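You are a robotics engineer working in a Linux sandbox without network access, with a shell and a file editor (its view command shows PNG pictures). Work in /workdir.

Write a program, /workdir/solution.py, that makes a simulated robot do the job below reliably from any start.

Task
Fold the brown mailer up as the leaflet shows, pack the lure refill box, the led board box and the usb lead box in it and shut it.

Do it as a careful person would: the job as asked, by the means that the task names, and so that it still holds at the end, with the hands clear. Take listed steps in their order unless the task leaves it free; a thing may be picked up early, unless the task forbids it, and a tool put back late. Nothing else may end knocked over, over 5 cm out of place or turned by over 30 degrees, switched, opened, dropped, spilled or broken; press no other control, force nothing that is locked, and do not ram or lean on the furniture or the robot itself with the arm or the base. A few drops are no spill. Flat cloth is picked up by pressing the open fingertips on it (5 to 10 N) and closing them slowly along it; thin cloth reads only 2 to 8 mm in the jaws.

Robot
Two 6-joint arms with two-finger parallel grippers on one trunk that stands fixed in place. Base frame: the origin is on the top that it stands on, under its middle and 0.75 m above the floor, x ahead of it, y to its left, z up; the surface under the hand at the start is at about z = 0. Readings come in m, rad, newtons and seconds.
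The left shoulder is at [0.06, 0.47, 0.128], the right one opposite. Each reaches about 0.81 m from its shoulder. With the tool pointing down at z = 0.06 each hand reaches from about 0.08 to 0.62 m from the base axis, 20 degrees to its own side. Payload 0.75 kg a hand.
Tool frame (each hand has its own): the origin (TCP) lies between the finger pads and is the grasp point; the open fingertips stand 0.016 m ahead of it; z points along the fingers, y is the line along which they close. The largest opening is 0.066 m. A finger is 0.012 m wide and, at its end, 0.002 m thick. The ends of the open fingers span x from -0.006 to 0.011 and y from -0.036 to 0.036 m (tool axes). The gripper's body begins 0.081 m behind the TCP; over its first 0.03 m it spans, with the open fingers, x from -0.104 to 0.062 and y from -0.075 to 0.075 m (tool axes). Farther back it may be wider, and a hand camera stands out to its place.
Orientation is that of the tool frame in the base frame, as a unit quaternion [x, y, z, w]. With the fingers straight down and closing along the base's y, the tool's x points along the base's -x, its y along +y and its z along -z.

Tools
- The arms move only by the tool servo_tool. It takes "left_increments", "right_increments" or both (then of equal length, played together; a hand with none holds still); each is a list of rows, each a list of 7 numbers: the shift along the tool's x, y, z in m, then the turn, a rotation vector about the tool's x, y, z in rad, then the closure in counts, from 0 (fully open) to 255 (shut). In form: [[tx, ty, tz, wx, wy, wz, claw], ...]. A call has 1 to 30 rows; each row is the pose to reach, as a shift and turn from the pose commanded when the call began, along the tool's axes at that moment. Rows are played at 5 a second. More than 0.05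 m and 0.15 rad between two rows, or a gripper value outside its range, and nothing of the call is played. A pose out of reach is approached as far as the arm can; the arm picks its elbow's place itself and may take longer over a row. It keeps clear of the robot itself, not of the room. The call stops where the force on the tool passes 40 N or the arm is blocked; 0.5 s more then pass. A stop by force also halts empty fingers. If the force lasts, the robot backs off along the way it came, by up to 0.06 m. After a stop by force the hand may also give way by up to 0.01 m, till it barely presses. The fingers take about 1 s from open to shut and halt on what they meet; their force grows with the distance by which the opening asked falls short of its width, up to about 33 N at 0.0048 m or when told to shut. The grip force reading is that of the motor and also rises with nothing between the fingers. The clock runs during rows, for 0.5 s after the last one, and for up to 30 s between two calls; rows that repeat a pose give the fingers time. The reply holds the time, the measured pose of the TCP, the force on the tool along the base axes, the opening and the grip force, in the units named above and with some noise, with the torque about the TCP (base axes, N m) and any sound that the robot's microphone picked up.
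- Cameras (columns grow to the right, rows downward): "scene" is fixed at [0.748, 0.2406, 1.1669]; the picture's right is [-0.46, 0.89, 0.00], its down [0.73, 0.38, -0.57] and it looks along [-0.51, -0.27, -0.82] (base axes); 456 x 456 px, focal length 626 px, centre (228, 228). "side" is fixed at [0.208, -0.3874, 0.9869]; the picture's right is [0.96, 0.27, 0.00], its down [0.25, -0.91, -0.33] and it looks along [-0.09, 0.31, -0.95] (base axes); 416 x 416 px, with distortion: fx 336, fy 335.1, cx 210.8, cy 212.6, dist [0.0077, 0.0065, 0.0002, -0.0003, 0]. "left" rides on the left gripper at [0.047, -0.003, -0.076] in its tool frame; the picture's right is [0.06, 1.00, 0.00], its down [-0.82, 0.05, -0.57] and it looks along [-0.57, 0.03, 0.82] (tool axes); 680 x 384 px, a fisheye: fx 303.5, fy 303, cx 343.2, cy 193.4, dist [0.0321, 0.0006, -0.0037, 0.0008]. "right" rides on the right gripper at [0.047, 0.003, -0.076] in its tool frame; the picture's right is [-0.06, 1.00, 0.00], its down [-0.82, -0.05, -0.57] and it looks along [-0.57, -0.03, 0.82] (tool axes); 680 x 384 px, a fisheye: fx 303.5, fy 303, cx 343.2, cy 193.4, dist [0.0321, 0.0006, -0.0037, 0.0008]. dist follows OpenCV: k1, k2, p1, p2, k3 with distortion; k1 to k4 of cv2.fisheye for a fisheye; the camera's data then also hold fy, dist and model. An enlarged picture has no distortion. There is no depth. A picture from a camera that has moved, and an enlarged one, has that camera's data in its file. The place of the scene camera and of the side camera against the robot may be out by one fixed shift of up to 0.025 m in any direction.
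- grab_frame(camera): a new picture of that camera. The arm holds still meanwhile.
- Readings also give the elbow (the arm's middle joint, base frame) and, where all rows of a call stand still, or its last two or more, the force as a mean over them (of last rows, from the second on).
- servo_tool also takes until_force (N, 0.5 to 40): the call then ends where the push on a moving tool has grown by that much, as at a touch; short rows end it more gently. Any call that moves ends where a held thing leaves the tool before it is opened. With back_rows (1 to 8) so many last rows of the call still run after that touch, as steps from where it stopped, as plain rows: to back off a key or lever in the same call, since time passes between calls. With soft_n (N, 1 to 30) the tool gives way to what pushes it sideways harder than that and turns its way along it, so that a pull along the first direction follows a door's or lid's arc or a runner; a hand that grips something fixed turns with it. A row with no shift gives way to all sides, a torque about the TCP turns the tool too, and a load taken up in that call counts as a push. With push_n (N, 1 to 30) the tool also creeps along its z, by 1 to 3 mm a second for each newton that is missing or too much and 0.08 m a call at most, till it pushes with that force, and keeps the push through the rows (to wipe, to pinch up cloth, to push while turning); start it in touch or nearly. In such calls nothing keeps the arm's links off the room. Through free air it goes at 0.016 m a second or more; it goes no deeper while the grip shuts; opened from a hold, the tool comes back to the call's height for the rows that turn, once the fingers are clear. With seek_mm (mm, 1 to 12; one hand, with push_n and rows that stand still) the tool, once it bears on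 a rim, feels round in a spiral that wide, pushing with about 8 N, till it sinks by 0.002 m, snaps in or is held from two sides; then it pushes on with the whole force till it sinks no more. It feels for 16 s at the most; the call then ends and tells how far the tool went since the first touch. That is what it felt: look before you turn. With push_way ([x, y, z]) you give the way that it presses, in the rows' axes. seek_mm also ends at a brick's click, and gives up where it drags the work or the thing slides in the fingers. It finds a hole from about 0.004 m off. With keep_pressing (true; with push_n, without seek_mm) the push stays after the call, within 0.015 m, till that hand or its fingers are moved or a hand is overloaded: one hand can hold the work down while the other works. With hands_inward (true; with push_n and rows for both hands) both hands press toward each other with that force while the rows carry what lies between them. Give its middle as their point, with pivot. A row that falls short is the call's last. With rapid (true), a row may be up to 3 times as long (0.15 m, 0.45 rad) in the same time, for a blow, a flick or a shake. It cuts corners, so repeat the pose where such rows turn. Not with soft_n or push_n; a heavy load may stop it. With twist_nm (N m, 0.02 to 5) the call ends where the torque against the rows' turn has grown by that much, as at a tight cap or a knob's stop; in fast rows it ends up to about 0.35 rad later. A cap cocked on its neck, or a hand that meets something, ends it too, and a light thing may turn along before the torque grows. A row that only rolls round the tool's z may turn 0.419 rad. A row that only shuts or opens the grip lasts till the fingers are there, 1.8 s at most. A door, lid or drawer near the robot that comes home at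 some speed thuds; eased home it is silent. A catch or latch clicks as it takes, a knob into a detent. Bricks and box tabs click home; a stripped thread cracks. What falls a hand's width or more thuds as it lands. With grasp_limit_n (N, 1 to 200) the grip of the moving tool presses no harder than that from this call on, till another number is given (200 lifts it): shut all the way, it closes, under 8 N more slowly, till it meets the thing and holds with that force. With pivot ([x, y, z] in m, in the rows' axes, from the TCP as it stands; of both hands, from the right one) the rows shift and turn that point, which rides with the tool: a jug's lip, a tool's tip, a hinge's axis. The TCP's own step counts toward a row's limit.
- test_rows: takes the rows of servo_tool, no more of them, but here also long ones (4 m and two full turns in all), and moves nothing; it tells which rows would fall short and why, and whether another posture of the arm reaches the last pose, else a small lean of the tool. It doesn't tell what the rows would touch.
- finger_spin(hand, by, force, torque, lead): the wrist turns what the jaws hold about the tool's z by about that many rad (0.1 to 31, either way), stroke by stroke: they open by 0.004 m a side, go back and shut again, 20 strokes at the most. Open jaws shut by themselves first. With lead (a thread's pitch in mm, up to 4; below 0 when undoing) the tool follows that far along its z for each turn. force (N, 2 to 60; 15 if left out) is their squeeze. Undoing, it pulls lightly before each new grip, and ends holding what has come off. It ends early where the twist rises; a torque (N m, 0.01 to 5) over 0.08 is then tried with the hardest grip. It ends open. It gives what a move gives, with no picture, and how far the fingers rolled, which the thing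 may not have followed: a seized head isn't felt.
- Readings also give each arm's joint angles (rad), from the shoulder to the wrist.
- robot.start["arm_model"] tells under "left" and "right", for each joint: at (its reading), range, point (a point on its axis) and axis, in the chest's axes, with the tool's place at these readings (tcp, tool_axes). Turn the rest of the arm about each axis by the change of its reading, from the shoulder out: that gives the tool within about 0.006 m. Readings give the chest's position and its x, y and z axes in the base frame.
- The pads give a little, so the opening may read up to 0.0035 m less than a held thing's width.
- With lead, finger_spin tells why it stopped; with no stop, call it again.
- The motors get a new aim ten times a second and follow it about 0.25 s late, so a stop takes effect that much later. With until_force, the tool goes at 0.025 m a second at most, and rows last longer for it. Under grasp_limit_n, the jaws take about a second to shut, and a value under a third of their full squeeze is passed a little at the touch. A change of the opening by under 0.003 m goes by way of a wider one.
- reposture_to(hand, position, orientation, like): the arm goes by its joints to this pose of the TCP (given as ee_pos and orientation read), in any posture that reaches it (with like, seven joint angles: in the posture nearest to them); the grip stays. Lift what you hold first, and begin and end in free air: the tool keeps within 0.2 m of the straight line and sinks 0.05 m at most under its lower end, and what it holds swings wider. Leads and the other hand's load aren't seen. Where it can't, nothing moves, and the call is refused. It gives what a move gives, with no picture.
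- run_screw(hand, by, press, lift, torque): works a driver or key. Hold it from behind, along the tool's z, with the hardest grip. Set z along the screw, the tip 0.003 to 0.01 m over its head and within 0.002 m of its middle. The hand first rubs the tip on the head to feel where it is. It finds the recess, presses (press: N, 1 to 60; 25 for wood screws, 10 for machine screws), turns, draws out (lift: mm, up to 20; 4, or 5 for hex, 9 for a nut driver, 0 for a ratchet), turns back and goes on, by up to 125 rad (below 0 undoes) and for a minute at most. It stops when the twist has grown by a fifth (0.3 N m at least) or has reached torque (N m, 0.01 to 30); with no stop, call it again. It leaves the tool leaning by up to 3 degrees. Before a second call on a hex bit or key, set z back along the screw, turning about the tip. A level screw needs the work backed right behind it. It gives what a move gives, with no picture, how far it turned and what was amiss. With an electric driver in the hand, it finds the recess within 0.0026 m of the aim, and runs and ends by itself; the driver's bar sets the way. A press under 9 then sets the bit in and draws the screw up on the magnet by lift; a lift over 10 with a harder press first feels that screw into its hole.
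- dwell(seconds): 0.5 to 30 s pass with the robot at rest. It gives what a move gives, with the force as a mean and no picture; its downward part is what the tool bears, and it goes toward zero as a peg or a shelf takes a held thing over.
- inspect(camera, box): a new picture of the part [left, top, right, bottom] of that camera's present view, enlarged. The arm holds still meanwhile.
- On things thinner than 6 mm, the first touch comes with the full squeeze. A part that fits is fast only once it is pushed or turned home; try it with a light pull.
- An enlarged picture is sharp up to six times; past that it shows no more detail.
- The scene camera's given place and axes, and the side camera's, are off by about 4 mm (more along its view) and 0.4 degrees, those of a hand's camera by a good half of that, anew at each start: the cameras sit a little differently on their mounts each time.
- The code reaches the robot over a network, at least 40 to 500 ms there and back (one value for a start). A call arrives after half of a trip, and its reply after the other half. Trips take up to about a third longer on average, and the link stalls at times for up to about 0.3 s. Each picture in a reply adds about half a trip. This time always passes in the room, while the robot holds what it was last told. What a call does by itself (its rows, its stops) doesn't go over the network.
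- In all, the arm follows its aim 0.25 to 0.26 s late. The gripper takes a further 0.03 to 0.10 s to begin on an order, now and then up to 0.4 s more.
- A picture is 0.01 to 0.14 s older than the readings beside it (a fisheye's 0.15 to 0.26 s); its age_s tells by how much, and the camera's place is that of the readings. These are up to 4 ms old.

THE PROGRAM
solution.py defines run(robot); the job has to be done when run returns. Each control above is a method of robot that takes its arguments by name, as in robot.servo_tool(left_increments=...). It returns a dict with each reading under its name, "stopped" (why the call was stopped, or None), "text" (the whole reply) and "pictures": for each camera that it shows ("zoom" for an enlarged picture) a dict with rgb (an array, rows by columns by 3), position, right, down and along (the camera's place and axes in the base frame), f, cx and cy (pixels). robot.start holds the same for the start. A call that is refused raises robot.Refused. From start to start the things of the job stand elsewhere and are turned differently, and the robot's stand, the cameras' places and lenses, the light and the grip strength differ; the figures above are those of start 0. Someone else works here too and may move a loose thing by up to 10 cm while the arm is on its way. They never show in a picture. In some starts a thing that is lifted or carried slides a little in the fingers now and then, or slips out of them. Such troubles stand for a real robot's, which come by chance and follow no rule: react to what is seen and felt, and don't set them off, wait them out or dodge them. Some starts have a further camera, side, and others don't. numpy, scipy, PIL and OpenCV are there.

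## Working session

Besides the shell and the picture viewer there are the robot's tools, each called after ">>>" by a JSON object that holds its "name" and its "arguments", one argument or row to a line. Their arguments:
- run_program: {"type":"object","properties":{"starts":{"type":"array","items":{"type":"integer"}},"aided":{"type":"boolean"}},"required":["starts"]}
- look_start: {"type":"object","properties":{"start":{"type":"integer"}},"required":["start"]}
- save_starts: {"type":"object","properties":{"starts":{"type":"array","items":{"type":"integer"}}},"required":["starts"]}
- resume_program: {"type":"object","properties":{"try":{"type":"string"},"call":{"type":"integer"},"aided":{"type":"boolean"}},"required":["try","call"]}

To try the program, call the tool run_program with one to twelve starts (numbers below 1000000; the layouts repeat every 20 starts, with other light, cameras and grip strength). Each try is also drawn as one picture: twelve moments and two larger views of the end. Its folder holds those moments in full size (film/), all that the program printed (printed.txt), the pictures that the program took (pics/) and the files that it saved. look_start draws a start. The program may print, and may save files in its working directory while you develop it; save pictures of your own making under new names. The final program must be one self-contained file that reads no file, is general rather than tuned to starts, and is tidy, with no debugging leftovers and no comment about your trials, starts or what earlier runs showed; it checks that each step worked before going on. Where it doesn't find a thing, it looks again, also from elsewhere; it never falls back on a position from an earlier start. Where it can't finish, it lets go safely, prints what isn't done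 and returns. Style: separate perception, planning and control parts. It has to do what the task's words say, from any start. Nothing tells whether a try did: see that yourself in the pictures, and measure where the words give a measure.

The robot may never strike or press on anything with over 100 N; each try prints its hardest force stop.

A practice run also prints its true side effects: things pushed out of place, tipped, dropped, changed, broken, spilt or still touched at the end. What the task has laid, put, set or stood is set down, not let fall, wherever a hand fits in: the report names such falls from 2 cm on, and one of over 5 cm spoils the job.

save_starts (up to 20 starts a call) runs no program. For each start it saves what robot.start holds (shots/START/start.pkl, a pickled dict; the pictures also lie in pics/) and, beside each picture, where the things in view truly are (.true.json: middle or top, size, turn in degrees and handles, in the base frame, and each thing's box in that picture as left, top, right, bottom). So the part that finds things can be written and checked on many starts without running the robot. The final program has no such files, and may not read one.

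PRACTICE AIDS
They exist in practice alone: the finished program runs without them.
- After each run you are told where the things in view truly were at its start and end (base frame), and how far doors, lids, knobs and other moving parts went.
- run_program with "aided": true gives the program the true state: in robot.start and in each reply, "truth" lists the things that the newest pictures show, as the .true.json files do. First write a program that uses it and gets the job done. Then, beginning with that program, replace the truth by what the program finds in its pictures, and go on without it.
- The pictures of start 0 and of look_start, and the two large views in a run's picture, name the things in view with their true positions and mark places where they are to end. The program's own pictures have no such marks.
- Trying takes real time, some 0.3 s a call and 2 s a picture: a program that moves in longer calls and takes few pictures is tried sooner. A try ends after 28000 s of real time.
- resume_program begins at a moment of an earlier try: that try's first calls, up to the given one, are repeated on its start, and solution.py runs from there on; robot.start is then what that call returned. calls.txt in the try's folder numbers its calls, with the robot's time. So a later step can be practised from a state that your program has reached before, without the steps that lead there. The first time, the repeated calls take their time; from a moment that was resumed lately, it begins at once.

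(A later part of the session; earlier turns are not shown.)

```bash
cd /workdir; cat src/e_umoves.py src/h_job.py
```

```text
# ---- What is to be done next, by the leaflet's order ----

EARS = [(ear, s) for ear in ("back ear", "front ear") for s in SIDES]
WINGS = [("wing", s) for s in SIDES]


class Move(namedtuple("Move", "name crease step")):
    """name is a verb and its object; step makes a Step for a shape."""

    def __str__(self):
        verb, thing = self.name
        return f"{verb} the {thing if isinstance(thing, str) else ('left ', 'right ')[thing[1] > 0] + thing[0]}"


def front_holds(shape, places, course):
    return pinches(shape, "front", places, course, range(-48, 49, 12))


def rocking(shape, s, degrees):
    """The course on which a hand that holds the front wall tilts the mailer, so that a finger can go in under side s."""
    return [("rock", shape.rocked(s, degrees), NO_FORCE), ("down", shape, NO_FORCE)]


PRIES = [Pry(2, 7.5, 2, 13, 20, 7), Pry(2, 7.5, 2, 15, 20, 11), Pry(3, 7.5, 2, 12, 18, 4)]


def lifting_front(shape, tries):
    """The fingers keep off the front wall's notch."""
    start = shape.degrees("front")
    lean, grip = (45, 25) if start > 32 else (52, 16)
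    pry = PRIES[tries % len(PRIES)] if start < 6 else Pry(0, grip, 0, grip, 15, 2)
    return (Shoving if start < 6 else Step)(scissors(shape, "front", (-62, -30, 30, 62), lean, pry))


def overfolding_front(shape, tries):
    return Step(cracks(shape, "front", (-45, 0, 45), min(154 + 5 * tries, 164)))


def lifting_back(shape, tries, s):
    """Raise back wall and lid together by a wing's far corner, where the back wall's crease is the first to give."""
    level = shape.but({"tipped": 0})
    lifted = level.but({"back": max(shape.degrees("back") + 8, 24)})
    holds = then_straddle(front_holds(shape, (-60, -30, 30, 60), rocking(level, s, 12)), level, 18)
    holds.costs += np.abs(holds.ways.along + s * 60) / 150
    angle = max(86, lifted.degrees("back") + 10)
    return Step(pushes(level, "back", angle, ["lid", *WINGS], {0: (72, s * 90)}, (46, 52), 3, lifted, push=11), holds)


def overfolding_back(shape, tries, s):
    """The fingers take the lid by a wing and then move onto the back wall, so that the lid's own crease holds."""
    spots = {65: (72, s * 95), 110: (22, s * 62), 138: (-9, s * 55)}
    holds = presses(shape, (-158, -146, 146, 158), [0], 14, (20, 30, 40), opening=60)
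    holds.costs += np.abs(holds.ways.x - s * 100) / 500
    return Step(pushes(shape, "back", min(148 + 4 * tries, 160), ["lid", *WINGS], spots, (38, 48, 58, 68), 10, push=9), holds)


def folding_ear(shape, tries, name):
    """Fold an ear so far that it rests square; one that stands out would bar the side wall's way."""
    ear, s = name
    if ear == "front ear":
        strokes = clasps(shape, name, min(165 + 4 * tries, 172), (43, 36), FRONT_Y - 25, (45, 60, 75, 90), 1, 8 + 5 * (tries % 3))
    else:
        spots = {0: (40, -s * (BACK_Y + 30)), 120: (42, -s * (BACK_Y + 24))}
        strokes = pushes(shape, name, min(163 + 4 * tries, 171), [name], spots, (44, 51, 58), 1, follows=(0.3, 0.45, 0.6), gives=12)
    holds = presses(shape, -s * vec(0, 45, 125, 150), (-20, 0, 20), 19, opening=62)
    holds.costs += np.abs(holds.ways.x) / 250
    return Step(strokes, holds)


def righting_back(shape, tries, s):
    """The side wall's top strip can only cap the ears of walls that stand upright."""
    strokes = pushes(shape, "back", 98, ["lid", *WINGS], {0: (72, s * 95)}, (20, 38, 56), rest=84)
    return Step(strokes, presses(shape, (-120, -45, 45, 120), [-20], 16))


def rolling(shape, tries, s):
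    """The front wall is held upright meanwhile, or its ear would prop up the top strip."""
    inner, places = ("inner", s), s * vec(30, 45, 60)
    course = [("down", shape.but({"front": 90}), -8 * Z)]
    if shape.at(inner, PANELS[inner].length, 0)[2] > 32:
        return Step(rolls(shape, s), front_holds(shape, places, course))
    lifted = shape.but({("outer", s): 14, ("top", s): 6, inner: 6})
    return Step(rolls(shape, s, lifted), front_holds(shape, places, rocking(shape, s, 11 if is_rolled(shape, -s) else 8.5) + course))


def seating(shape, tries, s):
    """Press the rolled wall's tabs into their slots, with the fingertips across its top."""
    strokes = presses(shape, [s * 88], (-8, -16), 18 + 3 * tries, (0, 12, 24), level=WALL + CARD, opening=44, leg="fold")
    strokes.costs += np.where(np.abs(strokes.tools[:, 0, 1, 1]) > 0.99, 0, np.inf)
    return Step(strokes)


def folding_wing(shape, tries, s):
    holds = front_holds(shape, (-60, -46, 46, 60), [("down", shape.but({"front": 90}), -8 * Z)])
    return Step(clasps(shape, ("wing", s), min(160 + 5 * tries, 170), (40, 40), LID_Y + 50, (0, 15, 30, 45), 10), holds)


def folding_tuck(shape, tries):
    """The flap is folded only so far that it springs back against the front wall, which keeps the lid shut."""
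    angle = 90 + 10 * tries
    course = [("fold", led, NO_FORCE) for led in shape.toward({"tuck": angle}, 7)[1:]]
    course += [("back", led, NO_FORCE) for led in shape.but({"tuck": angle}).toward({"tuck": settled(angle)}, 4)[1:]]
    holds = presses(shape, (-89, 89), (0, 18), 14, (36, 48, 60), level=WALL + CARD)
    return Step(pinches(shape, "tuck", (-40, 0, 40), course, range(-60, 61, 15)), holds)


def closing(shape, tries):
    return Step(closes(shape, min(5 * tries, 10)), backstops(shape) if lid_angle(shape) < TUCKED else None)


def packing(shape, parcel, level, place, chains, room):
    """The most comfortable way to lift the box at this place, that place (which may be turned about), and the step to stow it."""
    trial = stows(shape, parcel, level, GRASPS)
    strokes = picks(parcel, GRASPS[[trial.sound(i) for i in range(len(GRASPS))]])
    options = [(pick, turned) for turned in (place, place @ planar(0, 0, np.pi))
               for chain in chains.values() for pick in Step.playable(strokes, chain, turned)]
    for pick, turned in sorted(options, key=lambda option: option[0].cost):
        chain = chains[pick.side]
        if room.arm_gap(chain, chain.joints(pose(p=35 * Z) @ turned @ strokes.tools[pick.index]), OPEN).min() > 0:
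            return pick, turned, Stowing(stows(shape, parcel, level, strokes.ways[[pick.index]]), pick.side, place)
    raise Trouble(f"the {parcel.name} is out of reach")


def bend(shape, s):
    return shape.degrees(("top", s)) + shape.degrees(("inner", s))


def is_rolled(shape, s):
    return shape.degrees(("outer", s)) > 80 and bend(shape, s) > 165


def latched(sides):
    """The angles of the creases that are fixed once the tabs of these sides are in their slots."""
    angles = {"front ear": 90, "back ear": 90, "outer": 90, "top": 80, "inner": 99.5}
    walls = dict.fromkeys(("front", "back") if len(sides) == 2 else (), rad(90))
    return {**walls, **{(part, s): rad(angle) for part, angle in angles.items() for s in sides}}


class Agenda:
    """Tells which moves are due for a shape. A crease that has been tried is let off with a little less each time."""

    def __init__(self):
        self.tries, self.clicked = Counter(), set()

    def note(self, move, sounds):
        """Take note of a move that has been made, and of what was heard meanwhile."""
        self.tries[move.name] += 1
        if move.name[0] == "roll":
            self.tries["seat", ("top", move.crease[1])] = 0
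        if move.name[0] in ("roll", "seat") and "click" in sounds:
            self.clicked.add(move.crease[1])

    def short(self, shape, crease, name, degrees, leeway=1.5):
        return shape.degrees(crease) < degrees - leeway * self.tries[name, crease]

    def move(self, name, crease, step, *more):
        return Move((name, crease), crease, lambda shape: step(shape, self.tries[name, crease], *more))

    def walls(self, shape):
        """The moves of which one is due for the four walls to stand; none when they do."""
        short, move = functools.partial(self.short, shape), self.move
        if all(shape.degrees(ear) < 45 for ear in EARS):
            if shape.degrees("back") < 3 and short("front", "lift", 58):
                return [move("lift", "front", lifting_front)]
            if shape.degrees("back") < 3 and short("front", "overfold", 84, 14):
                return [move("overfold", "front", overfolding_front)]
            if shape.degrees("back") < 20 or shape.folds.get("tipped"):
                return [move("lift", "back", lifting_back, s) for s in SIDES]
            if short("back", "overfold", 90, 7):
                return [move("overfold", "back", overfolding_back, s) for s in SIDES]
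        open_sides = [s for s in SIDES if not is_rolled(shape, s)]
        for s in set(SIDES) - set(open_sides) - self.clicked:
            if self.tries["seat", ("top", s)] < 2:
                return [move("seat", ("top", s), seating, s)]
        loose = [ear for ear in EARS if ear[1] in open_sides and short(ear, "fold", 81)]
        if loose:
            return [move("fold", ear, folding_ear, ear) for ear in loose if ear[0] == "back ear" or ("back ear", ear[1]) not in loose]
        if len(open_sides) == 2 and short("back", "right", 83, 3):
            return [move("right", "back", righting_back, s) for s in SIDES]
        return [move("roll", ("inner", s), rolling, s) for s in open_sides]

    def lid(self, shape):
        """The moves of which one is due for the lid to be shut with wings and flap inside; none when it is."""
        if lid_angle(shape) >= 86:
            return []
        if lid_angle(shape) < 35:
            loose = [wing for wing in WINGS if self.short(shape, wing, "fold", 88)]
            if loose:
                return [self.move("fold", wing, folding_wing, wing[1]) for wing in loose]
            if self.short(shape, "tuck", "fold", 30):
                return [self.move("fold", "tuck", folding_tuck)]
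        return [self.move("close", "lid", closing)]


# ======================================================================================
# The job
# ======================================================================================

COMFORTABLE = 2.0


class Job(Bench):
    """Plans each move, plays it, and looks whether it worked."""

    def __init__(self, robot):
        super().__init__(robot)
        self.agenda, self.setbacks = Agenda(), 0

    def prepare(self, moves):
        """One of the moves and a plan for it; only where nothing else will do, it may brush the lid."""
        for brush in (0, 10, 25):
            if found := self.arrange(moves, brush):
                return found
        raise Trouble(f"the arms cannot get at the mailer to {moves[0]}")

    def arrange(self, moves, brush):
        """The same, or None; where all moves are awkward or impossible, the mailer is slid first."""
        for slid in range(6):
            best, steps = None, []
            for move in moves:
                steps.append(move.step(Shape(self.mailer.folds, brush=brush)).varied(self.rng, 0.3 * min(self.setbacks, 3)))
                plan = steps[-1].choose(self.chains, self.room, self.mailer.place)
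                if plan and plan.cost < COMFORTABLE + 0.5 * slid:
                    return move, plan
                if plan and (best is None or plan.cost < best[1].cost):
                    best = move, plan
            if slid == 5:
                break
            slides = Slides(self.shape, self.mailer.place, self.chains, self.room, self.rng)
            way = next(filter(None, (slides.toward(step, best[1].cost - 0.4 if best else np.inf) for step in steps)), None)
            if way is None:
                break
            self.slide(*way)
        return best

    def hover(self, *choices):
        """Bring the hands to where their strokes begin and look; tells whether the mailer is still as planned for."""
        planned = self.mailer
        goals = {choice.side: (choice.joints[0], choice.strokes.openings[0]) for choice in choices}
        self.park(*(SHOULDERS.keys() - goals.keys()))
        if not self.travel(goals, (25,)):
            self.park(*goals)
            if not self.travel(goals):
                self.observe()
                return False
        eyes = [OTHER[side] if self.arms[side].loaded else side for side in goals]
        if not self.glance(eyes) and not self.glance([*eyes, *self.fixed]):
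            self.observe()
            if planned.offset(self.mailer) > 12 or not self.travel(goals):
                return False
        return planned.offset(self.mailer) < 12

    def play(self, choice, *legs, stride=9.0, **options):
        keys = choice.keys(self.place_for(choice.side), *legs)
        return not keys or self.driver.follow(choice.side, keys, stride, **options)

    def take(self, choice):
        """From hovering to the first touch and the grip; a pinch has to feel the card."""
        arm = self.arms[choice.side]
        limit, *_ = choice.strokes.grip
        stages = [["set"], ["grip"]] if limit < 200 else [["set", "grip"]]
        return (self.play(choice, "hover", "near", hold=1) and all(self.play(choice, *legs) for legs in stages[:-1])
                and self.play(choice, *stages[-1], hold=1, grasp_limit_n=limit) and (arm.grip != CARD or 0.3 < arm.opening < 8))

    def let_go(self, choice):
        if not self.play(choice, "back", "open", "leave") and not self.play(choice, "open", "leave"):
            self.back_off(choice.side, choice.strokes.openings[-1])

    def slide(self, grip, places):
        """Take hold of the mailer and slide it through the places."""
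        if not self.hover(grip):
            return
        arm = self.arms[grip.side]
        if self.take(grip):
            keys = [grip.keys(pose(p=Z) @ place, "grip")[0] for place in places]
            self.driver.follow(grip.side, keys, 16)
            reached = places[np.argmin([np.abs(difference(key.tool, arm.tool)) @ vec(1, 1, 1, 100, 100, 100) for key in keys])]
            self.mailer = self.mailer.moved(reached)
            self.seen = self.seen.moved(blend(reached, places[0], 0.4 * arm.push.any()))
        self.let_go(grip)
        self.check([grip.side], "front")

    def check(self, sides, crease):
        if not self.glance([*sides, "scene"], crease):
            self.observe(crease)

    def latch(self, work):
        """Squeeze a rolled wall and work it up and down till its tabs are heard to click home."""
        for attempt in range(3):
            if attempt:
                self.play(work, "ease", hold=1)
            self.play(work, "clamp", hold=3)
            self.play(work, "latch", hold=1)
            if self.driver.heard.count("click") >= 2:
                return

    def stroke(self, work, hold):
        """Play a stroke, with the other hand holding the mailer if need be; tells whether nothing stopped it."""
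        def holder(leg, **options):
            return hold is None or self.play(hold, leg, **options)

        strokes = work.strokes
        if not ((hold is None or self.take(hold)) and holder("rock", stride=6, hold=2) and self.take(work)
                and holder("down", stride=6) and holder("shift") and self.play(work, "raise")
                and self.play(work, "fold", stride=strokes.stride, hold=2 + 5 * min(strokes.wait, 1), grasp_limit_n=strokes.grip[1])):
            return False
        if work.keys(self.mailer.place, "finish"):
            self.let_go(hold)
            self.mailer, hold = Mailer(self.mailer.place, strokes.shape_after("fold").folds), self.park(hold.side)
            if not self.play(work, "finish", stride=6, hold=3):
                return False
            self.latch(work)
        if strokes.wait > 1:
            self.robot.dwell(seconds=strokes.wait - 1)
        self.let_go(work)
        if hold:
            self.let_go(hold)
        return True

    def carry_out(self, moves):
        """Make one of the moves and measure what came of it; gives the move."""
        for _ in range(5):
            move, (_, work, hold) = self.prepare(moves)
            choices = [work] if hold is None else [hold, work]
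            self.setbacks += 1
            if not self.hover(*choices):
                continue
            self.driver.heard, before = "", self.mailer.folds[move.crease]
            if self.stroke(work, hold):
                for arm in self.arms.values():
                    arm.boldness = 1.0
            else:
                for choice in choices[::-1]:
                    self.back_off(choice.side, max(self.arms[choice.side].opening, choice.strokes.openings[-1]))
            self.agenda.note(move, self.driver.heard)
            self.firm = latched(self.agenda.clicked)
            self.mailer = Mailer(self.mailer.place, work.strokes.shape_after("leave").folds).folded(self.firm)
            self.check([choice.side for choice in choices], move.crease)
            if self.mailer.folds[move.crease] > before + rad(5):
                self.setbacks = 0
            return move
        raise Trouble("the hands cannot get to the mailer")

    def work_off(self, due):
        """Make moves till none is due."""
        while moves := due(self.shape):
            if self.agenda.tries[moves[0].name] >= 18:
                raise Trouble(f"it does not work to {moves[0]}")
            self.carry_out(moves)

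    # ---- Packing ----

    def fetch(self, parcel, pick, planned):
        """Look at the box once more from above and lift it; gives where it stood, or None if it is not in the hand."""
        side, arm = pick.side, self.arms[pick.side]
        self.park(OTHER[side])
        if not self.travel({side: (pick.joints[0], OPEN)}):
            return None
        found = find_parcel([self.shoot(side)], parcel, planned, 24, self.support)
        place = min((found.place, found.place @ planar(0, 0, np.pi)), key=lambda place: np.abs(place - planned).sum())
        if found.score < SPOTTED or joint_room(arm.chain.joints(pick.keys(place, "set")[0].tool)) < -0.05:
            return None
        self.driver.follow(side, pick.keys(place, "hover", "near"), hold=1)
        if self.driver.follow(side, pick.keys(place, "set"), 8, hold=1):
            self.driver.follow(side, pick.keys(place, "grip"), hold=3, grasp_limit_n=pick.strokes.grip[0])
            arm.loaded = bool(abs(arm.opening + 1.5 - parcel.size[0]) < 8)
        if not arm.loaded:
            self.back_off(side, OPEN)
            return None
        self.driver.follow(side, pick.keys(place, "leave"))
        return place

    def set_down(self, side, down, opened):
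        self.driver.follow(side, down, 8, hold=1)
        self.arms[side].loaded = False
        self.driver.follow(side, opened, 14)

    def put_back(self, pick, place):
        if self.travel({pick.side: (pick.joints[0], OPEN)}):
            self.set_down(pick.side, pick.keys(place, "grip"), pick.keys(place, "set") + pick.keys(place, "hover"))

    def stow(self, step):
        """Carry the box that is in the hand to the mailer and set it down in it; tells whether that could be done."""
        for _ in range(3):
            plan = step.choose(self.chains, self.room, self.mailer.place)
            if plan and self.hover(plan.work):
                put, place = plan.work, self.mailer.place
                self.set_down(put.side, put.keys(place, "hover", "near", "set"), put.keys(place, "open", "leave"))
                return True
        return False

    def shows(self, side, parcel, near):
        """Whether this hand's camera shows the box close to a pose, in the mailer."""
        found = find_parcel([self.shoot(side)], parcel, near, 32, self.support)
        return found.score > 0.7 * SPOTTED and self.is_inside(found.place)

    def pack(self, parcel):
        """Put a box into the mailer, on top of those that are there."""
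        near = self.room.board
        for _ in range(6):
            near = self.locate(parcel, near)
            if self.is_inside(near):
                break
            pick, near, step = packing(self.shape, parcel, self.level, near, self.chains, self.room)
            self.prepare([Move(("pack", parcel.name), None, lambda shape: step)])
            try:
                place = self.fetch(parcel, pick, near)
                if place is None:
                    continue
                if not self.stow(step):
                    self.put_back(pick, place)
                    continue
                near = self.mailer.place
                if self.shows(pick.side, parcel, near):
                    break
            except Slipped:
                near = self.arms[pick.side].tool
                self.back_off(pick.side, OPEN)
        else:
            raise Trouble(f"the {parcel.name} cannot be packed")
        self.level += parcel.size[2]

    # ---- The whole ----

    def raise_walls(self):
        self.work_off(self.agenda.walls)

    def shut(self):
        """Shut the lid, and see that it stays so with the hands clear."""
        for _ in range(4):
            self.work_off(self.agenda.lid)
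            self.park(*SHOULDERS)
            self.robot.dwell(seconds=5)
            self.observe("lid")
            if not self.agenda.lid(self.shape):
                return
        raise Trouble("the lid does not stay shut")

    def stand_down(self):
        """Set down what a hand still carries, open both hands and draw them up."""
        for side, arm in self.arms.items():
            with contextlib.suppress(Trouble, self.robot.Refused):
                if arm.loaded:
                    tool = arm.tool
                    low = nudged(tool, vec(0, 0, self.support(tool[None])[0] + 5 - apply(tool, TIP * Z)[2], 0, 0, 0))
                    self.set_down(side, [Key(low, arm.grip, squeeze=OPEN)], [Key(low, OPEN), Key(tool, OPEN)])
                if self.room and not self.is_parked(side):
                    self.back_off(side, OPEN)
        if self.room:
            with contextlib.suppress(Trouble, self.robot.Refused):
                self.park(*SHOULDERS)


def run(robot):
    job = Job(robot)
    steps = [("find the things", job.survey), ("fold up the mailer's walls", job.raise_walls),
             *((f"pack the {parcel.name}", functools.partial(job.pack, parcel)) for parcel in PARCELS),
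             ("shut the mailer", job.shut)]
    for attempt in range(4):
        try:
            if attempt and steps[0][1] != job.survey:
                job.observe()
            while steps:
                steps[0][1]()
                del steps[0]
        except (Trouble, robot.Refused) as trouble:
            print(f"Held up: {trouble}.")
            job.stand_down()
        else:
            return print("The mailer is folded up, packed and shut.")
    print(f"Not done: {'; '.join(name for name, _ in steps)}.")
```

```bash
cd /workdir; sed -n 318,468p src/e_strokes.py
```

```text
def slip_under(strokes, shape, R, tip, aside):
    """The phases in which the shut fingers come down beside flat card, and go in under it once it is rocked up."""
    strokes.add("hover", shape, R, tip + 1.25 * aside + 20 * Z, 0, touching=False)
    strokes.add("near", shape, R, tip + aside, 0, touching=False)


def pushes(shape, crease, angle, names, spots, leans, wait=0, lifted=None, follows=(0, 0.25, 0.5), gives=0, rest=None, push=0):
    """Fold a crease to an angle by pushing on the first of the named panels from behind with the shut fingers.

    spots gives the fingertips' place on the panel (reach, along) for angles of the crease.
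    Where the panel lies flat, lifted is the shape in which it rests on the fingers at first.
    The hand turns along with the panel by one of the shares in follows; the panel's parent gives by some degrees.
    Over the last stretch the arm adds a push of so many newtons.
    """
    first, name, parent = lifted or shape, names[0], PANELS[crease].parent
    start, hinge = first.degrees(crease), shape.way(crease, PANELS[crease].axis)
    way, after = first.toward({crease: angle}, 8), shape.but({crease: rest or max(settled(angle - 6), start)})
    if gives:
        way = [pushed.but({parent: min(shape.degrees(parent), 85) + gives * np.cos(pushed.folds[crease])}) for pushed in way]
        after = after.but({parent: min(shape.degrees(parent), 76)})
    ways = combinations(azimuth=range(0, 360, 15), lean=leans, roll=range(0, 360, 45), follow=follows, rise=(0, 20)[:1 + bool(gives)])

    def turned(pushed):
        share = (pushed.degrees(crease) - start) / (angle - start)
        follow = Rotation.from_rotvec(scaled(ways.follow * share * rad(angle - start), hinge)).as_matrix()
        return follow @ pointing(ways.azimuth, ways.lean - ways.rise * max(share, 0) ** 2, ways.roll)

    def spot(pushed):
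        return [np.interp(pushed.degrees(crease), list(spots), part) for part in zip(*spots.values())]

    fingers = np.array([turned(pushed)[..., 2] for pushed in way])
    facing = np.array([z @ pushed.way(name, Z) for z, pushed in zip(fingers, way)])
    outward = np.sign(spot(first)[1]) * shape.way(name, PANELS[name].axis)
    from_side = fingers[0] @ outward < -0.45 if len(names) > 1 else True
    apt = from_side & (facing.min(0) > (-0.45 if len(names) > 1 else -0.3)) & (facing[-1] > -0.25) & (fingers.max(0)[:, 2] < -0.2)
    ways, facing = ways[apt], facing[[0, -1]][:, apt]
    strokes = Strokes([*names, crease], ways, ways.lean / 200 + ways.follow / 4 + 0.5 * ramp(facing, 0.2, -0.45).sum(0), wait=wait)

    def tips(pushed, gap=0.0):
        return turned(pushed), pushed.behind(names, turned(pushed), *spot(pushed), gap=gap)

    def add(leg, pushed, gap=0.0, back=0.0):
        R, tip = tips(pushed, gap)
        force = push * ramp(pushed.degrees(crease), angle - 30, angle) * pushed.way(name, Z)
        strokes.add(leg, pushed, R, tip - back * R[..., 2], 0, force=force, touching=not gap)

    if lifted:
        slip_under(strokes, shape, *tips(lifted), 24 * outward + 28 * Y)
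        add("near", lifted)
    else:
        add("hover", shape, 9, 35)
        add("near", shape, 9)
    for pushed in way[1:]:
        add("fold", pushed)
    for pushed in way[-2::-1]:
        if pushed.folds[crease] > after.folds[crease]:
            add("back", pushed)
    add("back", after, 12)
    add("leave", after, 14, 35)
    return strokes


def rolls(shape, s, lifted=None):
    """Raise a side wall and roll its inner wall in: one finger pushes the inner wall round, the other backs the outer.

    The push comes close to the inner wall's root, so that the top strip's crease gives first and the strip caps the ears.
    """
    outer, top, inner, ears = ("outer", s), ("top", s), ("inner", s), [("front ear", s), ("back ear", s)]
    first = lifted or shape
    start, bent = first.degrees(outer), first.degrees(top) + first.degrees(inner)
    ways = combinations(along=(-24, -12, 0, 12, 24), aside=(-30, -20, -10, 0, 10, 20, 30), flip=(-1, 1))
    strokes = Strokes([outer, top, inner, *ears], ways, np.abs(ways.aside) / 50 + np.abs(ways.along) / 100)

    def tips(raised, rolled, lean, reach, gap=0.0):
        strip = np.interp(rolled, (bent, max(bent + 1, 102)), (first.degrees(top), 90))
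        now = shape.but({outer: raised, top: strip, inner: rolled - strip, **dict.fromkeys(ears if raised > 80 else (), 90)})
        R = leaning(s * X, lean, ways.aside, ways.flip)
        tip, outward = now.behind([inner], R, reach, ways.along, gap=gap), now.way(inner, s * X)
        return now, R, tip + scaled(np.maximum(tip_extent(R, Z) + 4 - tip[:, 2], 0) / max(outward[2], 0.3), outward)

    def add(leg, raised, rolled, lean, reach, opening=None, gap=0.0, back=0.0):
        now, R, tip = tips(raised, rolled, lean, reach, gap)
        if opening is None:
            opening = min((OUTER_X + 2.5 - np.median(s * tip[:, 0])) / np.cos(rad(lean)), OPEN)
        strokes.add(leg, now, R, tip - back * R[..., 2], opening, -ways.flip, touching=not gap)
        return now, R

    reach = np.interp(start + bent, (35, 70), (42, 34))
    if lifted:
        slip_under(strokes, shape, *tips(start, bent, 46, reach)[1:], 32 * s * X)
        add("near", start, bent, 46, reach, 0)
    else:
        add("hover", start, bent, 46, reach, 0, gap=4, back=30)
        add("near", start, bent, 46, reach, 0, gap=4)
    for raised, opening in zip(np.linspace(start, 90, 6)[1:], (0, 0, 15, 40, 55)):
        add("raise", raised, bent + 6, 48 - raised / 12, 40 - raised / 5.5, opening)
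    for rolled, opening in zip(np.linspace(bent + 6, max(bent + 12, 98), 4)[1:], (55, 50, None)):
        add("fold", 90, rolled, 42 - rolled / 12, 24, opening)
    add("fold", 90, 112, 24, 28)
    add("finish", 90, 130, 15, 36)
    add("finish", 90, 146, 7, 45)
    done = add("finish", 90, 159, 0, 51)[0].but({top: 90, inner: 90})
    middle = done.at(outer, 14, ways.along, (TOP_X - INNER_X) / -2)

    def clamp(leg, lean, opening, shift=NO_FORCE, **more):
        strokes.add(leg, done, leaning(s * X, lean, ways.aside, ways.flip), middle + shift, opening, **more)

    for leg, lean, push in (("clamp", 0, 0), ("latch", 3, 0), ("latch", -10, 10), ("latch", -3, 4)):
        clamp(leg, lean, 10, force=-push * Z, squeeze=10)
    clamp("ease", 0, 15)
    clamp("open", 0, 30)
    clamp("open", 0, OPEN, 14 * s * X + 12 * Z)
    clamp("leave", 0, OPEN, 14 * s * X + 69 * Z)
    return strokes


def presses(shape, xs, ys, push=16.0, leans=(0, 16, 32, 46), turns=range(0, 360, 45), level=CARD, opening=0, leg="grip"):
    """Hold the mailer by pressing the fingertips on card that lies flat, or on top of a side wall."""
    ways = combinations(x=xs, y=ys, azimuth=range(0, 360, 30), lean=leans, roll=(0, 180) if opening else turns)
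    ways = ways[(ways.lean > 0) | (ways.azimuth == 0) | bool(opening)]
    strokes = Strokes([(part, s) for part in SIDE_WALL for s in SIDES] * (level > CARD), ways, ways.lean / 80)
    R = pointing(ways.azimuth, ways.lean, ways.roll)
    tip = np.column_stack([ways.x, ways.y, level + tip_extent(R, Z)])
    strokes.add("hover", shape, R, tip + 12 * Z - 25 * R[..., 2], opening)
    strokes.add("near", shape, R, tip + 5 * Z, opening)
    strokes.add("set", shape, R, tip, opening, force=-push / 5 * Z)
    strokes.add(leg, shape, R, tip, opening, force=-push * Z)
    strokes.add("leave", shape, R, tip + 5 * Z, opening)
    strokes.add("leave", shape, R, tip + 12 * Z - 25 * R[..., 2], opening)
    return strokes


def backstops(shape):
    """Keep the mailer from sliding back by standing the open fingertips against its back wall; one of them, if the hand is swung aside."""
    ways = combinations(x=(-24, 0, 24), lean=(44, 50, 56), swing=(-40, -20, 0, 20, 40), flip=(-1, 1))
    strokes = Strokes(["back"], ways, np.abs(ways.x) / 100 + np.abs(ways.swing) / 80 + 0.3 * (ways.swing != 0))
    R = spin(2, rad(ways.swing)) @ leaning(X, 0, -ways.lean, ways.flip)
    tips = shape.at("back", 45, ways.x, -CARD / 2) + scaled(tip_extent(R, Y), Y)
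    for leg, gap, back in (("hover", 10, 30), ("near", 6, 0), ("grip", -1.5, 0), ("leave", 10, 30)):
        strokes.add(leg, shape, R, tips + gap * Y - back * R[..., 2], OPEN, -np.sign(ways.swing) * ways.flip)
    return strokes


def clasps(shape, name, angle, reaches, y, asides, wait, gives=0):
    """Fold a flap onto its panel: one finger pushes it round, the other goes behind the panel, and the jaws close on both.

    y tells where the fingertips are in the flat blank. The hand leans from the side toward the blank's end by one of the asides.
    reaches are the fingertip's first and last distance from the crease; the panel gives way by some millimetres at first.
    """
    s, parent = name[1], PANELS[name].parent
    start, rest = shape.degrees(name), settled(angle)
```

```bash
cd /workdir; cat src/f_control.py src/g_bench.py
```

```text
# ======================================================================================
# Control
# ======================================================================================

class Slipped(Trouble):
    """What a hand carried has left it."""


Row = namedtuple("Row", "q opening force squeeze", defaults=(NO_FORCE, 0.0))


class Servo:
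    """One soft arm: turns wanted joint angles into commands that allow for sag, friction and a push."""

    FRICTION = vec(4, 14, 8.5, 4, 4.5, 4.5) * 1e-3
    STIFFNESS = vec(100, 265, 227, 30, 37, 20) * 1e3
    SAG = vec(0, 42, 28, 40, 30, 0) * 1e-6

    def __init__(self, side, reading):
        self.side, self.chain = side, Chain(side)
        self.asked, self.loaded, self.boldness, self.adrift = OPEN, False, 1.0, False
        self.read(reading)
        self.command = pose(np.diag([-1.0, 1, -1]), self.read_pose[:3, 3])
        self.bias, self.slack, self.friction = np.zeros(6), np.zeros(6), self.FRICTION.copy()
        self.aim, self.grip, self.push, self.squeeze = self.read_q, OPEN, NO_FORCE, 0.0

    def read(self, reading):
        side = self.side
        self.read_pose = pose(Rotation.from_quat(reading[side + "_orientation"]).as_matrix(),
                              1000 * np.array(reading[side + "_ee_pos"]))
        self.read_q = self.joints_for(self.read_pose)
        self.adrift |= np.abs(self.posture(self.read_q) - reading[side + "_joint angles"]).max() > 1
        self.opening = 1000 * reading[side + "_opening"]
        self.force = np.array(reading.get(side + "_mean force", reading[side + "_force"]))

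    def posture(self, q):
        """Joint angles as the robot counts them."""
        mirror = -np.sign(SHOULDERS[self.side][1])
        return np.insert(q * vec(mirror, 1, 1, mirror, 1, mirror), 2, 0)

    def joints_for(self, read_pose):
        return solve_joints(inverse(self.chain.nominal) @ read_pose)

    @property
    def q(self):
        return self.read_q + self.chain.zeros

    @property
    def tool(self):
        return self.chain.tool(self.q)

    @property
    def wanted(self):
        """The true joint angles that the last row asked for."""
        return self.aim + self.chain.zeros

    @property
    def row(self):
        return Row(self.wanted, self.grip, self.push, self.squeeze)

    def halt(self):
        """Take note that the robot has dropped the command for the pose at that moment, from which the arm may have sunk since."""
        self.adrift |= np.linalg.norm(difference(self.command, self.read_pose)[:3]) > 2.5
        self.command, self.aim, self.push = self.read_pose, self.read_q, NO_FORCE
        self.take_up_slack()

    def fall_short(self):
        """Take note that the robot has put a command of its own in place of the last, which can only be guessed."""
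        self.command = self.chain.nominal @ links(self.read_q + self.droop(self.read_q)[0])[0]
        self.aim, self.push, self.adrift = self.read_q, NO_FORCE, True

    def droop(self, q, force=NO_FORCE):
        """How far the command must lead the joints to carry the hand, and how far to push with this force."""
        T, elbow, wrist, hinges = links(q)
        origins = np.array([0 * elbow, 0 * elbow, elbow, wrist, wrist, wrist])
        weight = np.cross(hinges, apply(T, -120 * Z) - origins)[:, 2]
        return self.SAG * weight + self.bias, np.cross(hinges, apply(T, TIP * Z) - origins) @ force / self.STIFFNESS

    def commands(self, rows, rapid=False):
        """The rows with the pose to command for each; rows are repeated where one step would be too long.

        A joint's friction opposes its motion or, while it stands, any change of the push.
        """
        out, before, pushed, last = [], self.aim if self.push.any() else self.read_q, self.push, self.command
        for row in rows:
            q = row.q - self.chain.zeros
            sag, strain = self.droop(q, self.boldness * row.force)
            self.slack = np.clip(self.slack + (q - before + 0.4 * self.droop(q, row.force - pushed)[1]) / 0.0015, -1, 1)
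            T = self.chain.nominal @ links(q + sag + strain + self.friction * self.slack)[0]
            step = difference(last, T)
            count = int(max(np.linalg.norm(step[:3]) / 47, np.linalg.norm(step[3:]) / 0.143) / (3 if rapid else 1)) + 1
            out += [(row, nudged(last, step * (i + 1) / count)) for i in range(count)]
            before, pushed, last = q, row.force, T
        return out

    def closure(self, row):
        """The gripper's count for a row. Small changes are left out, as the jaws would open to make them."""
        asked = 0 if self.loaded else float(np.clip(row.opening - row.squeeze, 0, OPEN))
        if abs(asked - self.asked) > 3.5 or asked in (0, OPEN):
            self.asked = asked
        return 255 * (1 - self.asked / OPEN)

    def lead(self):
        return wrap(self.joints_for(self.command) - self.read_q) - self.droop(self.read_q)[0]

    def learn(self, q_before):
        """After a move through free air, bring sag and friction nearer to what the joints did."""
        miss = (self.lead() - self.friction * self.slack) * (np.abs(self.slack) > 0.99)
        miss = np.clip(miss, -0.01, 0.01) * (np.abs(self.read_q - q_before) > 0.002)
        self.bias += 0.35 * miss
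        self.friction = np.clip(self.friction + 0.2 * miss * self.slack, 0.5 * self.FRICTION, 1.6 * self.FRICTION)
        self.take_up_slack()

    def take_up_slack(self):
        self.slack = np.clip(self.lead() / self.friction, -1, 1)


class Driver:
    """Plays paths on the robot and keeps its latest readings."""

    def __init__(self, robot):
        self.robot = robot
        self.arms = {side: Servo(side, robot.start) for side in SHOULDERS}
        self.heard = ""

    def note(self, reply):
        for arm in self.arms.values():
            arm.read(reply)
        return reply

    def play(self, side, rows, free=False, **options):
        """Play the rows; tells whether the arm got through all of them."""
        arm = self.arms[side]
        commands = arm.commands(rows, options.get("rapid"))
        for part in np.array_split(np.arange(len(commands)), -(-len(commands) // 30)):
            (chunk, poses), q_before = zip(*(commands[i] for i in part)), arm.read_q
            steps = [inverse(arm.command) @ T for T in poses]
            increments = [[*(T[:3, 3] / 1000).tolist(), *rotvec(T).tolist(), arm.closure(row)] for T, row in zip(steps, chunk)]
            reply = self.note(self.robot.servo_tool(**{side + "_increments": increments}, **options))
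            self.heard += reply["text"]
            arm.command, arm.aim = poses[-1], chunk[-1].q - arm.chain.zeros
            arm.grip, arm.push, arm.squeeze = chunk[-1][1:]
            other_row, parted = self.arms[OTHER[side]].row, re.search(r"row (\d+).*left the tool", reply["text"])
            for pressing in self.arms.values():
                if re.search(pressing.side + " hand.*passed its limit", reply["text"]):
                    pressing.boldness = max(0.7 * pressing.boldness, 0.4)
            cut_short = reply["stopped"] or "out of reach" in reply["text"]
            if reply["stopped"]:
                for halted in self.arms.values():
                    halted.halt()
            elif cut_short:
                arm.fall_short()
            if arm.loaded and (parted or arm.opening < 25):
                arm.loaded = False
                raise Slipped(f"a box has slipped out of the {side} hand")
            if parted:
                # Card that merely shifts between the fingers ends a call too.
                rest = [row for row, _ in commands[part[0] + int(parted[1]):]]
                if other_row.force.any():
                    self.play(OTHER[side], [other_row])
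                return not rest or self.play(side, rest, **options)
            if cut_short:
                return False
        if free and not arm.adrift:
            arm.learn(q_before)
        return True

    def anchor(self, side):
        """In free air, give an arm whose command is only guessed that command as an absolute pose, in the usual posture."""
        arm = self.arms[side]
        q = np.clip(arm.joints_for(arm.command), JOINT_LOW - 0.08, JOINT_HIGH + 0.04)
        while wrist_radius(q) < 60:
            q[1] += 0.05
        T = arm.chain.nominal @ links(q)[0]
        with contextlib.suppress(self.robot.Refused):
            reply = self.robot.reposture_to(hand=side, position=(T[:3, 3] / 1000).tolist(), like=arm.posture(q).tolist(),
                                            orientation=Rotation.from_matrix(T[:3, :3]).as_quat().tolist())
            arm.command, arm.adrift = T, False
            self.note(reply)
            arm.aim = arm.read_q
            arm.take_up_slack()

    def swing(self, side, waypoints, opening):
        """Move through free air, straight in joint space from waypoint to waypoint; an empty hand hurries between them."""
        arm, path = self.arms[side], []
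        if arm.adrift:
            self.anchor(side)
        for ends in zip([arm.wanted, *waypoints], waypoints):
            leg = joint_path(ends, 40, 0.13)[1:]
            path += [q for i, q in enumerate(leg) if arm.loaded or i % 2 == 0 or i >= len(leg) - 2 or q[4] < 0.7]
        rows = [Row(q, now) for q, now in zip(path, openings_along(path, arm.grip, opening))]
        return self.play(side, rows, free=True, rapid=not arm.loaded)

    def follow(self, side, keys, stride=12.0, hold=0, **options):
        """Move the tool in straight lines through the keys."""
        arm = self.arms[side]
        keys = dense([Key(arm.chain.tool(arm.wanted), arm.grip, arm.push, arm.squeeze), *keys], stride, 0.1)[1:]
        rows = [Row(arm.chain.joints(key.tool), *key[1:]) for key in keys]
        return self.play(side, rows + rows[-1:] * hold, **options)


RAISED = vec(0, -0.6, 1.6, 0, 2.05, 0)
CREDIBLE, SPOTTED = 0.7, 0.5


class Bench:
    """Moves the arms about safely and looks at things; holds what is known of the scene.

    mailer is the mailer as it should be now, and seen as it was last measured; level is how high it is filled.
    firm holds the angles of the creases that latched tabs keep as they are.
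    """

    def __init__(self, robot):
        self.robot, self.driver = robot, Driver(robot)
        self.arms = self.driver.arms
        self.calibration, self.room, self.mailer, self.seen = Calibration(), None, None, None
        self.firsts = {name: View(picture, name, self.arms[name].read_q if name in SHOULDERS else None)
                       for name, picture in robot.start["pictures"].items()}
        self.fixed = [name for name in self.firsts if name not in SHOULDERS]
        self.first_hands = [arm.tool[:3, 3] for arm in self.arms.values()]
        self.level, self.firm, self.slips = CARD, {}, {}
        self.rng = np.random.default_rng(1)

    @property
    def chains(self):
        return {side: arm.chain for side, arm in self.arms.items()}

    @property
    def shape(self):
        return Shape(self.mailer.folds)

    @property
    def card(self):
        return card_points(self.mailer.frames())

    def place_for(self, side):
        """Where an arm has to take the mailer to be, by what its own camera showed last."""
        return pose(p=-self.slips.get(side, np.zeros(3))) @ self.mailer.place

    # ---- Travelling ----

    def surroundings(self, side, other_at=None):
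        other = self.arms[OTHER[side]]
        q, opening = other_at or (other.q, other.opening)
        return Surroundings(self.arms[side].chain, self.room, self.card, Body(other.chain, q[None], opening))

    def routes(self, goals, order, clearance):
        """Waypoints for the arms if they go to their goals (posture and opening) in this order, or None."""
        ways = {}
        for side in order:
            arm, (goal, opening) = self.arms[side], goals[side]
            around = self.surroundings(side, goals[OTHER[side]] if ways else None)
            if len(order) > 1 and not ways and Body(arm.chain, goal[None], opening).gaps(around.other)[0] < 70:
                return None
            ways[side] = around.route(arm.wanted, goal, (arm.grip, opening), clearance + 22 * arm.loaded, self.rng)
            if ways[side] is None:
                return None
        return ways

    def travel(self, goals, clearances=(25, 8)):
        """Bring one arm or both to their goals; tells whether there was a way."""
        options = itertools.product(clearances, itertools.permutations(goals))
        ways = next(filter(None, (self.routes(goals, order, clearance) for clearance, order in options)), None)
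        for side, waypoints in (ways or {}).items():
            if not self.driver.swing(side, waypoints, goals[side][1]):
                self.back_off(side)
                return False
        return ways is not None

    def back_off(self, side, opening=None):
        """Draw a hand back along its fingers and a little up."""
        arm = self.arms[side]
        tool, opening = arm.tool, arm.opening if opening is None else opening
        drawn = nudged(tool, vec(*(10 * Z - 45 * tool[:3, 2]), 0, 0, 0))
        self.driver.follow(side, [Key(tool, opening), Key(drawn if joint_room(arm.chain.joints(drawn)) > -0.1 else tool, opening)])

    def parked(self, side):
        """The arm drawn up high, out of the scene camera's way and with its own camera toward the mailer."""
        chain, middle = self.arms[side].chain, self.mailer.place[:3, 3]
        way, swerves = middle - SHOULDERS[side], vec(0, -0.5, 0.5, -1, 1)
        q = RAISED + np.outer(np.clip(np.arctan2(way[1], way[0]) + swerves, -2.1, 2.1), np.eye(6)[0])
        way = middle - chain.tool(q)[:, :3, 3]
        q[:, 5] = wrap(q[:, 0] - np.arctan2(way[:, 1], way[:, 0]))
        eye = self.calibration.camera(self.firsts["scene"])[:3, 3]
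        balls = np.concatenate([chain.spheres(q), (chain.tool(q) @ vec((0, 0, -40, 1), (0, 0, -120, 1)).T)[:, :3].swapaxes(1, 2)], 1) - eye
        misses = np.linalg.norm(np.cross(balls[:, :, None], unit(self.card[::25] - eye)), axis=-1)
        return q[np.argmin(np.mean(misses.min(1) < 75, 1) + 0.06 * np.abs(swerves))]

    def is_parked(self, side):
        arm = self.arms[side]
        return np.abs(arm.wanted - self.parked(side)).max() < 0.3 and arm.grip == OPEN

    def park(self, *sides):
        for _ in range(3):
            goals = {side: (self.parked(side), OPEN) for side in sides if not self.is_parked(side)}
            if not goals or self.travel(goals):
                return
            for side in goals:
                self.back_off(side)
        raise Trouble("an arm finds no way out")

    # ---- Looking ----

    def pixels(self, source, points):
        """Where the points would now lie in a camera's whole picture, and that picture's size."""
        whole = self.firsts[source]
        camera = whole.pose
        if source in SHOULDERS:
            camera = self.arms[source].tool @ inverse(Chain(source).tool(whole.read_q)) @ whole.read_pose
        return whole.project(points, camera), vec(*whole.size)

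    def shoot(self, source, points=None):
        """A view from a camera; enlarged round the points, if any are given and they leave room for that."""
        pixels, size = self.pixels(source, np.zeros((1, 3)) if points is None else points)
        low, high = pixels.min(0), pixels.max(0)
        half = max(0.56 * (high - low).max(), 40)
        if points is None or half > 0.55 * size.min():
            picture = self.robot.grab_frame(camera=source)["pictures"][source]
        else:
            half = min(half, size.min() / 2)
            middle = np.clip((low + high) / 2, half, size - half)
            box = [int(v) for v in (*(middle - half), *(middle + half))]
            picture = self.robot.inspect(camera=source, box=box)["pictures"]["zoom"]
        view = View(picture, source, self.arms[source].read_q if source in SHOULDERS else None)
        view.pose = self.calibration.camera(view)
        view.hide_robot([(arm.chain, arm.q, arm.opening, arm.loaded) for arm in self.arms.values()], source)
        return view

    def glance(self, sources, *creases):
        """Measure the mailer with these cameras as the arms stand; tells whether it and the creases were made out."""
        sight = measure([self.shoot(source, self.card) for source in sources], self.mailer, self.seen, self.firm)
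        needed = CREDIBLE + (0.09 if creases else -0.1 * (self.mailer.offset(sight.mailer) < 6))
        if sight.share < needed or sight.doubtful(creases):
            return False
        self.mailer, self.seen, self.slips = sight.mailer, sight.mailer, sight.slips
        return True

    def make_out(self, views):
        """The best fit to the views: of the mailer as expected or as it was before, on its floor or tipped, there or moved far."""
        def guesses():
            shapes = [self.mailer] if self.mailer is self.seen else [self.mailer, self.seen]
            shapes += [shape.folded({"tipped": not shape.folds.get("tipped")}) for shape in shapes if 0 < shape.folds["back"] < rad(65)]
            yield self.mailer, self.seen
            yield from ((shape, shape) for shape in shapes if shape.folds.get("tipped") != self.mailer.folds.get("tipped"))
            for shape in shapes if best.share < 0.7 else ():
                found = relocate(views, shape)
                yield found, self.seen.moved(found.place) if shape is self.mailer else found
            yield best.mailer, best.mailer

        best = None
        for guess in guesses():
            best = max(filter(None, (best, measure(views, *guess, self.firm))), key=lambda sight: sight.share)
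            if best.share >= 0.85:
                break
        return best

    def observe(self, *creases):
        """Measure the mailer with the arms out of the way, and from elsewhere till the creases are certain."""
        self.park(*SHOULDERS)
        views = [self.shoot(source, self.card) for source in ("scene", *SHOULDERS)]
        for attempt in range(5):
            sight = self.make_out(views)
            if sight.share >= CREDIBLE:
                self.mailer = sight.mailer
                if not sight.doubtful(creases) or attempt >= 2:
                    self.seen, self.slips = self.mailer, {}
                    return
            points = self.card[CARD_PANELS == NAMES.index((sight.doubtful(creases) or ["floor"])[0])]
            views.append(self.peer(points, [view.pose[:3, 3] for view in views], self.card))
        raise Trouble("the mailer cannot be made out")

    def peer(self, points, eyes, framed):
        """A hand camera's view of the points, from a free place that shows them and is far from the eyes used so far."""
        options = []
        for side, chain in self.chains.items():
            q = viewpoints(chain, points.mean(0), (260, 380), (0, 60), 300, self.rng)[:25]
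            for posture in q[self.surroundings(side).gaps(q, OPEN) > 50] if len(q) else ():
                eye = apply(chain.tool(posture), CAMERA_AT)
                shown = np.mean(first_hit(self.mailer.frames(), eye, points)[1] > 0.98)
                options.append((shown * min(cdist([eye], eyes).min(), 250), side, posture))
        for _, side, posture in sorted(options, key=lambda option: -option[0])[:4]:
            if self.travel({side: (posture, OPEN)}, (25,)):
                view = self.shoot(side, framed)
                self.park(side)
                return view
        raise Trouble("no hand can get a better look")

    def is_inside(self, places):
        return box_gap(apply(inverse(self.mailer.place), places[..., :3, 3])[..., :2], vec(OUTER_X, BACK_Y)) < 0

    def support(self, places):
        """The height of what a small box would stand on at these places."""
        on_board = box_gap(apply(inverse(self.room.board), places[..., :3, 3])[..., :2], BOARD_SIZE[:2] / 2) < 0
        return np.where(self.is_inside(places), self.level, BOARD_SIZE[2] * on_board)

    def locate(self, parcel, near):
        """The place of a small box; the search widens round a pose, with ever more views."""
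        region = near[:3, 3] * vec(1, 1, 0) + rim_spots(vec(130, 130), 0, 20, 3)
        views = [self.shoot(source, region) for source in self.fixed]
        for attempt, reach in enumerate((130, 200, 200, 300, 300)):
            if attempt == 1:
                self.park(*SHOULDERS)
                views = [self.shoot(source) for source in self.firsts]
            elif attempt:
                views.append(self.peer(region, [view.pose[:3, 3] for view in views], None))
            found = find_parcel(views, parcel, near, reach, self.support)
            if found.score > SPOTTED:
                return found.place
        raise Trouble(f"the {parcel.name} is not to be found")

    # ---- Getting to know the scene ----

    def survey(self):
        """Draw the arms up, find blank, board and leaflet, and calibrate arms and cameras against the blank."""
        for side, arm in self.arms.items():
            self.driver.swing(side, [np.append(arm.q[0], RAISED[1:])], OPEN)
        for _ in range(3):
            views = [self.shoot(source) for source in self.fixed]
            self.mailer = self.seen = Mailer(self.search(views, find_blank, "the mailer's blank"))
            for side in SHOULDERS:
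                self.driver.swing(side, [self.parked(side)], OPEN)
                views.append(self.shoot(side))
            self.furnish(views)
            if self.calibrate():
                for view in views:
                    view.pose = self.calibration.camera(view)
                return self.furnish(views)
        raise Trouble("the cameras cannot be calibrated against the blank")

    def search(self, views, finder, what):
        """The place of a thing; while the views don't show it, the raised hands look round and add more."""
        for waist, side in [*itertools.product((0, 0.9, -0.9, 1.9, -1.9), SHOULDERS), (None, None)]:
            found = finder(views)
            if found.score > (0.6 if side else 0.4):
                return found.place
            if side:
                inward = -np.sign(SHOULDERS[side][1])
                self.driver.swing(side, [np.append(np.clip(inward + waist, -2.15, 2.15), RAISED[1:])], OPEN)
                views.append(self.shoot(side))
        raise Trouble(f"{what} is not to be found")

    def furnish(self, views):
        board = self.search(views, functools.partial(find_board, blank=self.mailer), "the board")
        leaflet = self.search(views, functools.partial(find_leaflet, blank=self.mailer), "the leaflet")
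        self.room = Room(self.mailer.place, board, leaflet, self.first_hands)

    def calibrate(self):
        """Look at the flat blank from many postures; tells whether all went well and the blank lay still."""
        def use(view):
            self.calibration.sight(view, self.mailer)
            self.mailer = self.seen = self.calibration.solve(self.mailer)
            for name, arm in self.arms.items():
                arm.chain = Chain(name, self.calibration.errors[name])

        self.calibration = Calibration()
        for source in self.fixed:
            use(self.shoot(source, self.card))
        for side, arm in self.arms.items():
            visited = []
            while self.calibration.count(side) < 7 and len(visited) < self.calibration.count(side) + 5:
                visited.append(self.fresh_viewpoint(side, visited))
                if self.travel({side: (visited[-1], OPEN)}, (25,)):
                    use(self.shoot(side))
            self.park(side)
        before = self.mailer
        return min(map(self.calibration.count, SHOULDERS)) == 7 and self.glance(self.fixed) and before.offset(self.mailer) < 5

    def fresh_viewpoint(self, side, visited):
        """A free posture that shows the blank and differs most from the visited ones."""
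        chain, around = self.arms[side].chain, self.surroundings(side)
        targets = apply(self.mailer.place, self.rng.uniform((-70, -20, 0), (70, 110, 0), (3000, 3)))
        farthest = 300 if visited else 380
        q = viewpoints(chain, targets, (farthest - 110, farthest), (0, 55), len(targets), self.rng)
        scale = vec(3, 2, 2, 1.5, 1.5, 0.7)
        novelty = cdist(q * scale, np.array(visited) * scale).min(1) if visited else -np.abs(q - self.parked(side)).sum(1)
        for candidate in q[np.argsort(-np.minimum(novelty, 2.2) - 0.2 * self.rng.random(len(q)))]:
            if around.gaps(candidate[None], OPEN)[0] > 55:
                return candidate
        raise Trouble(f"the {side} hand cannot get a look at the blank")
```

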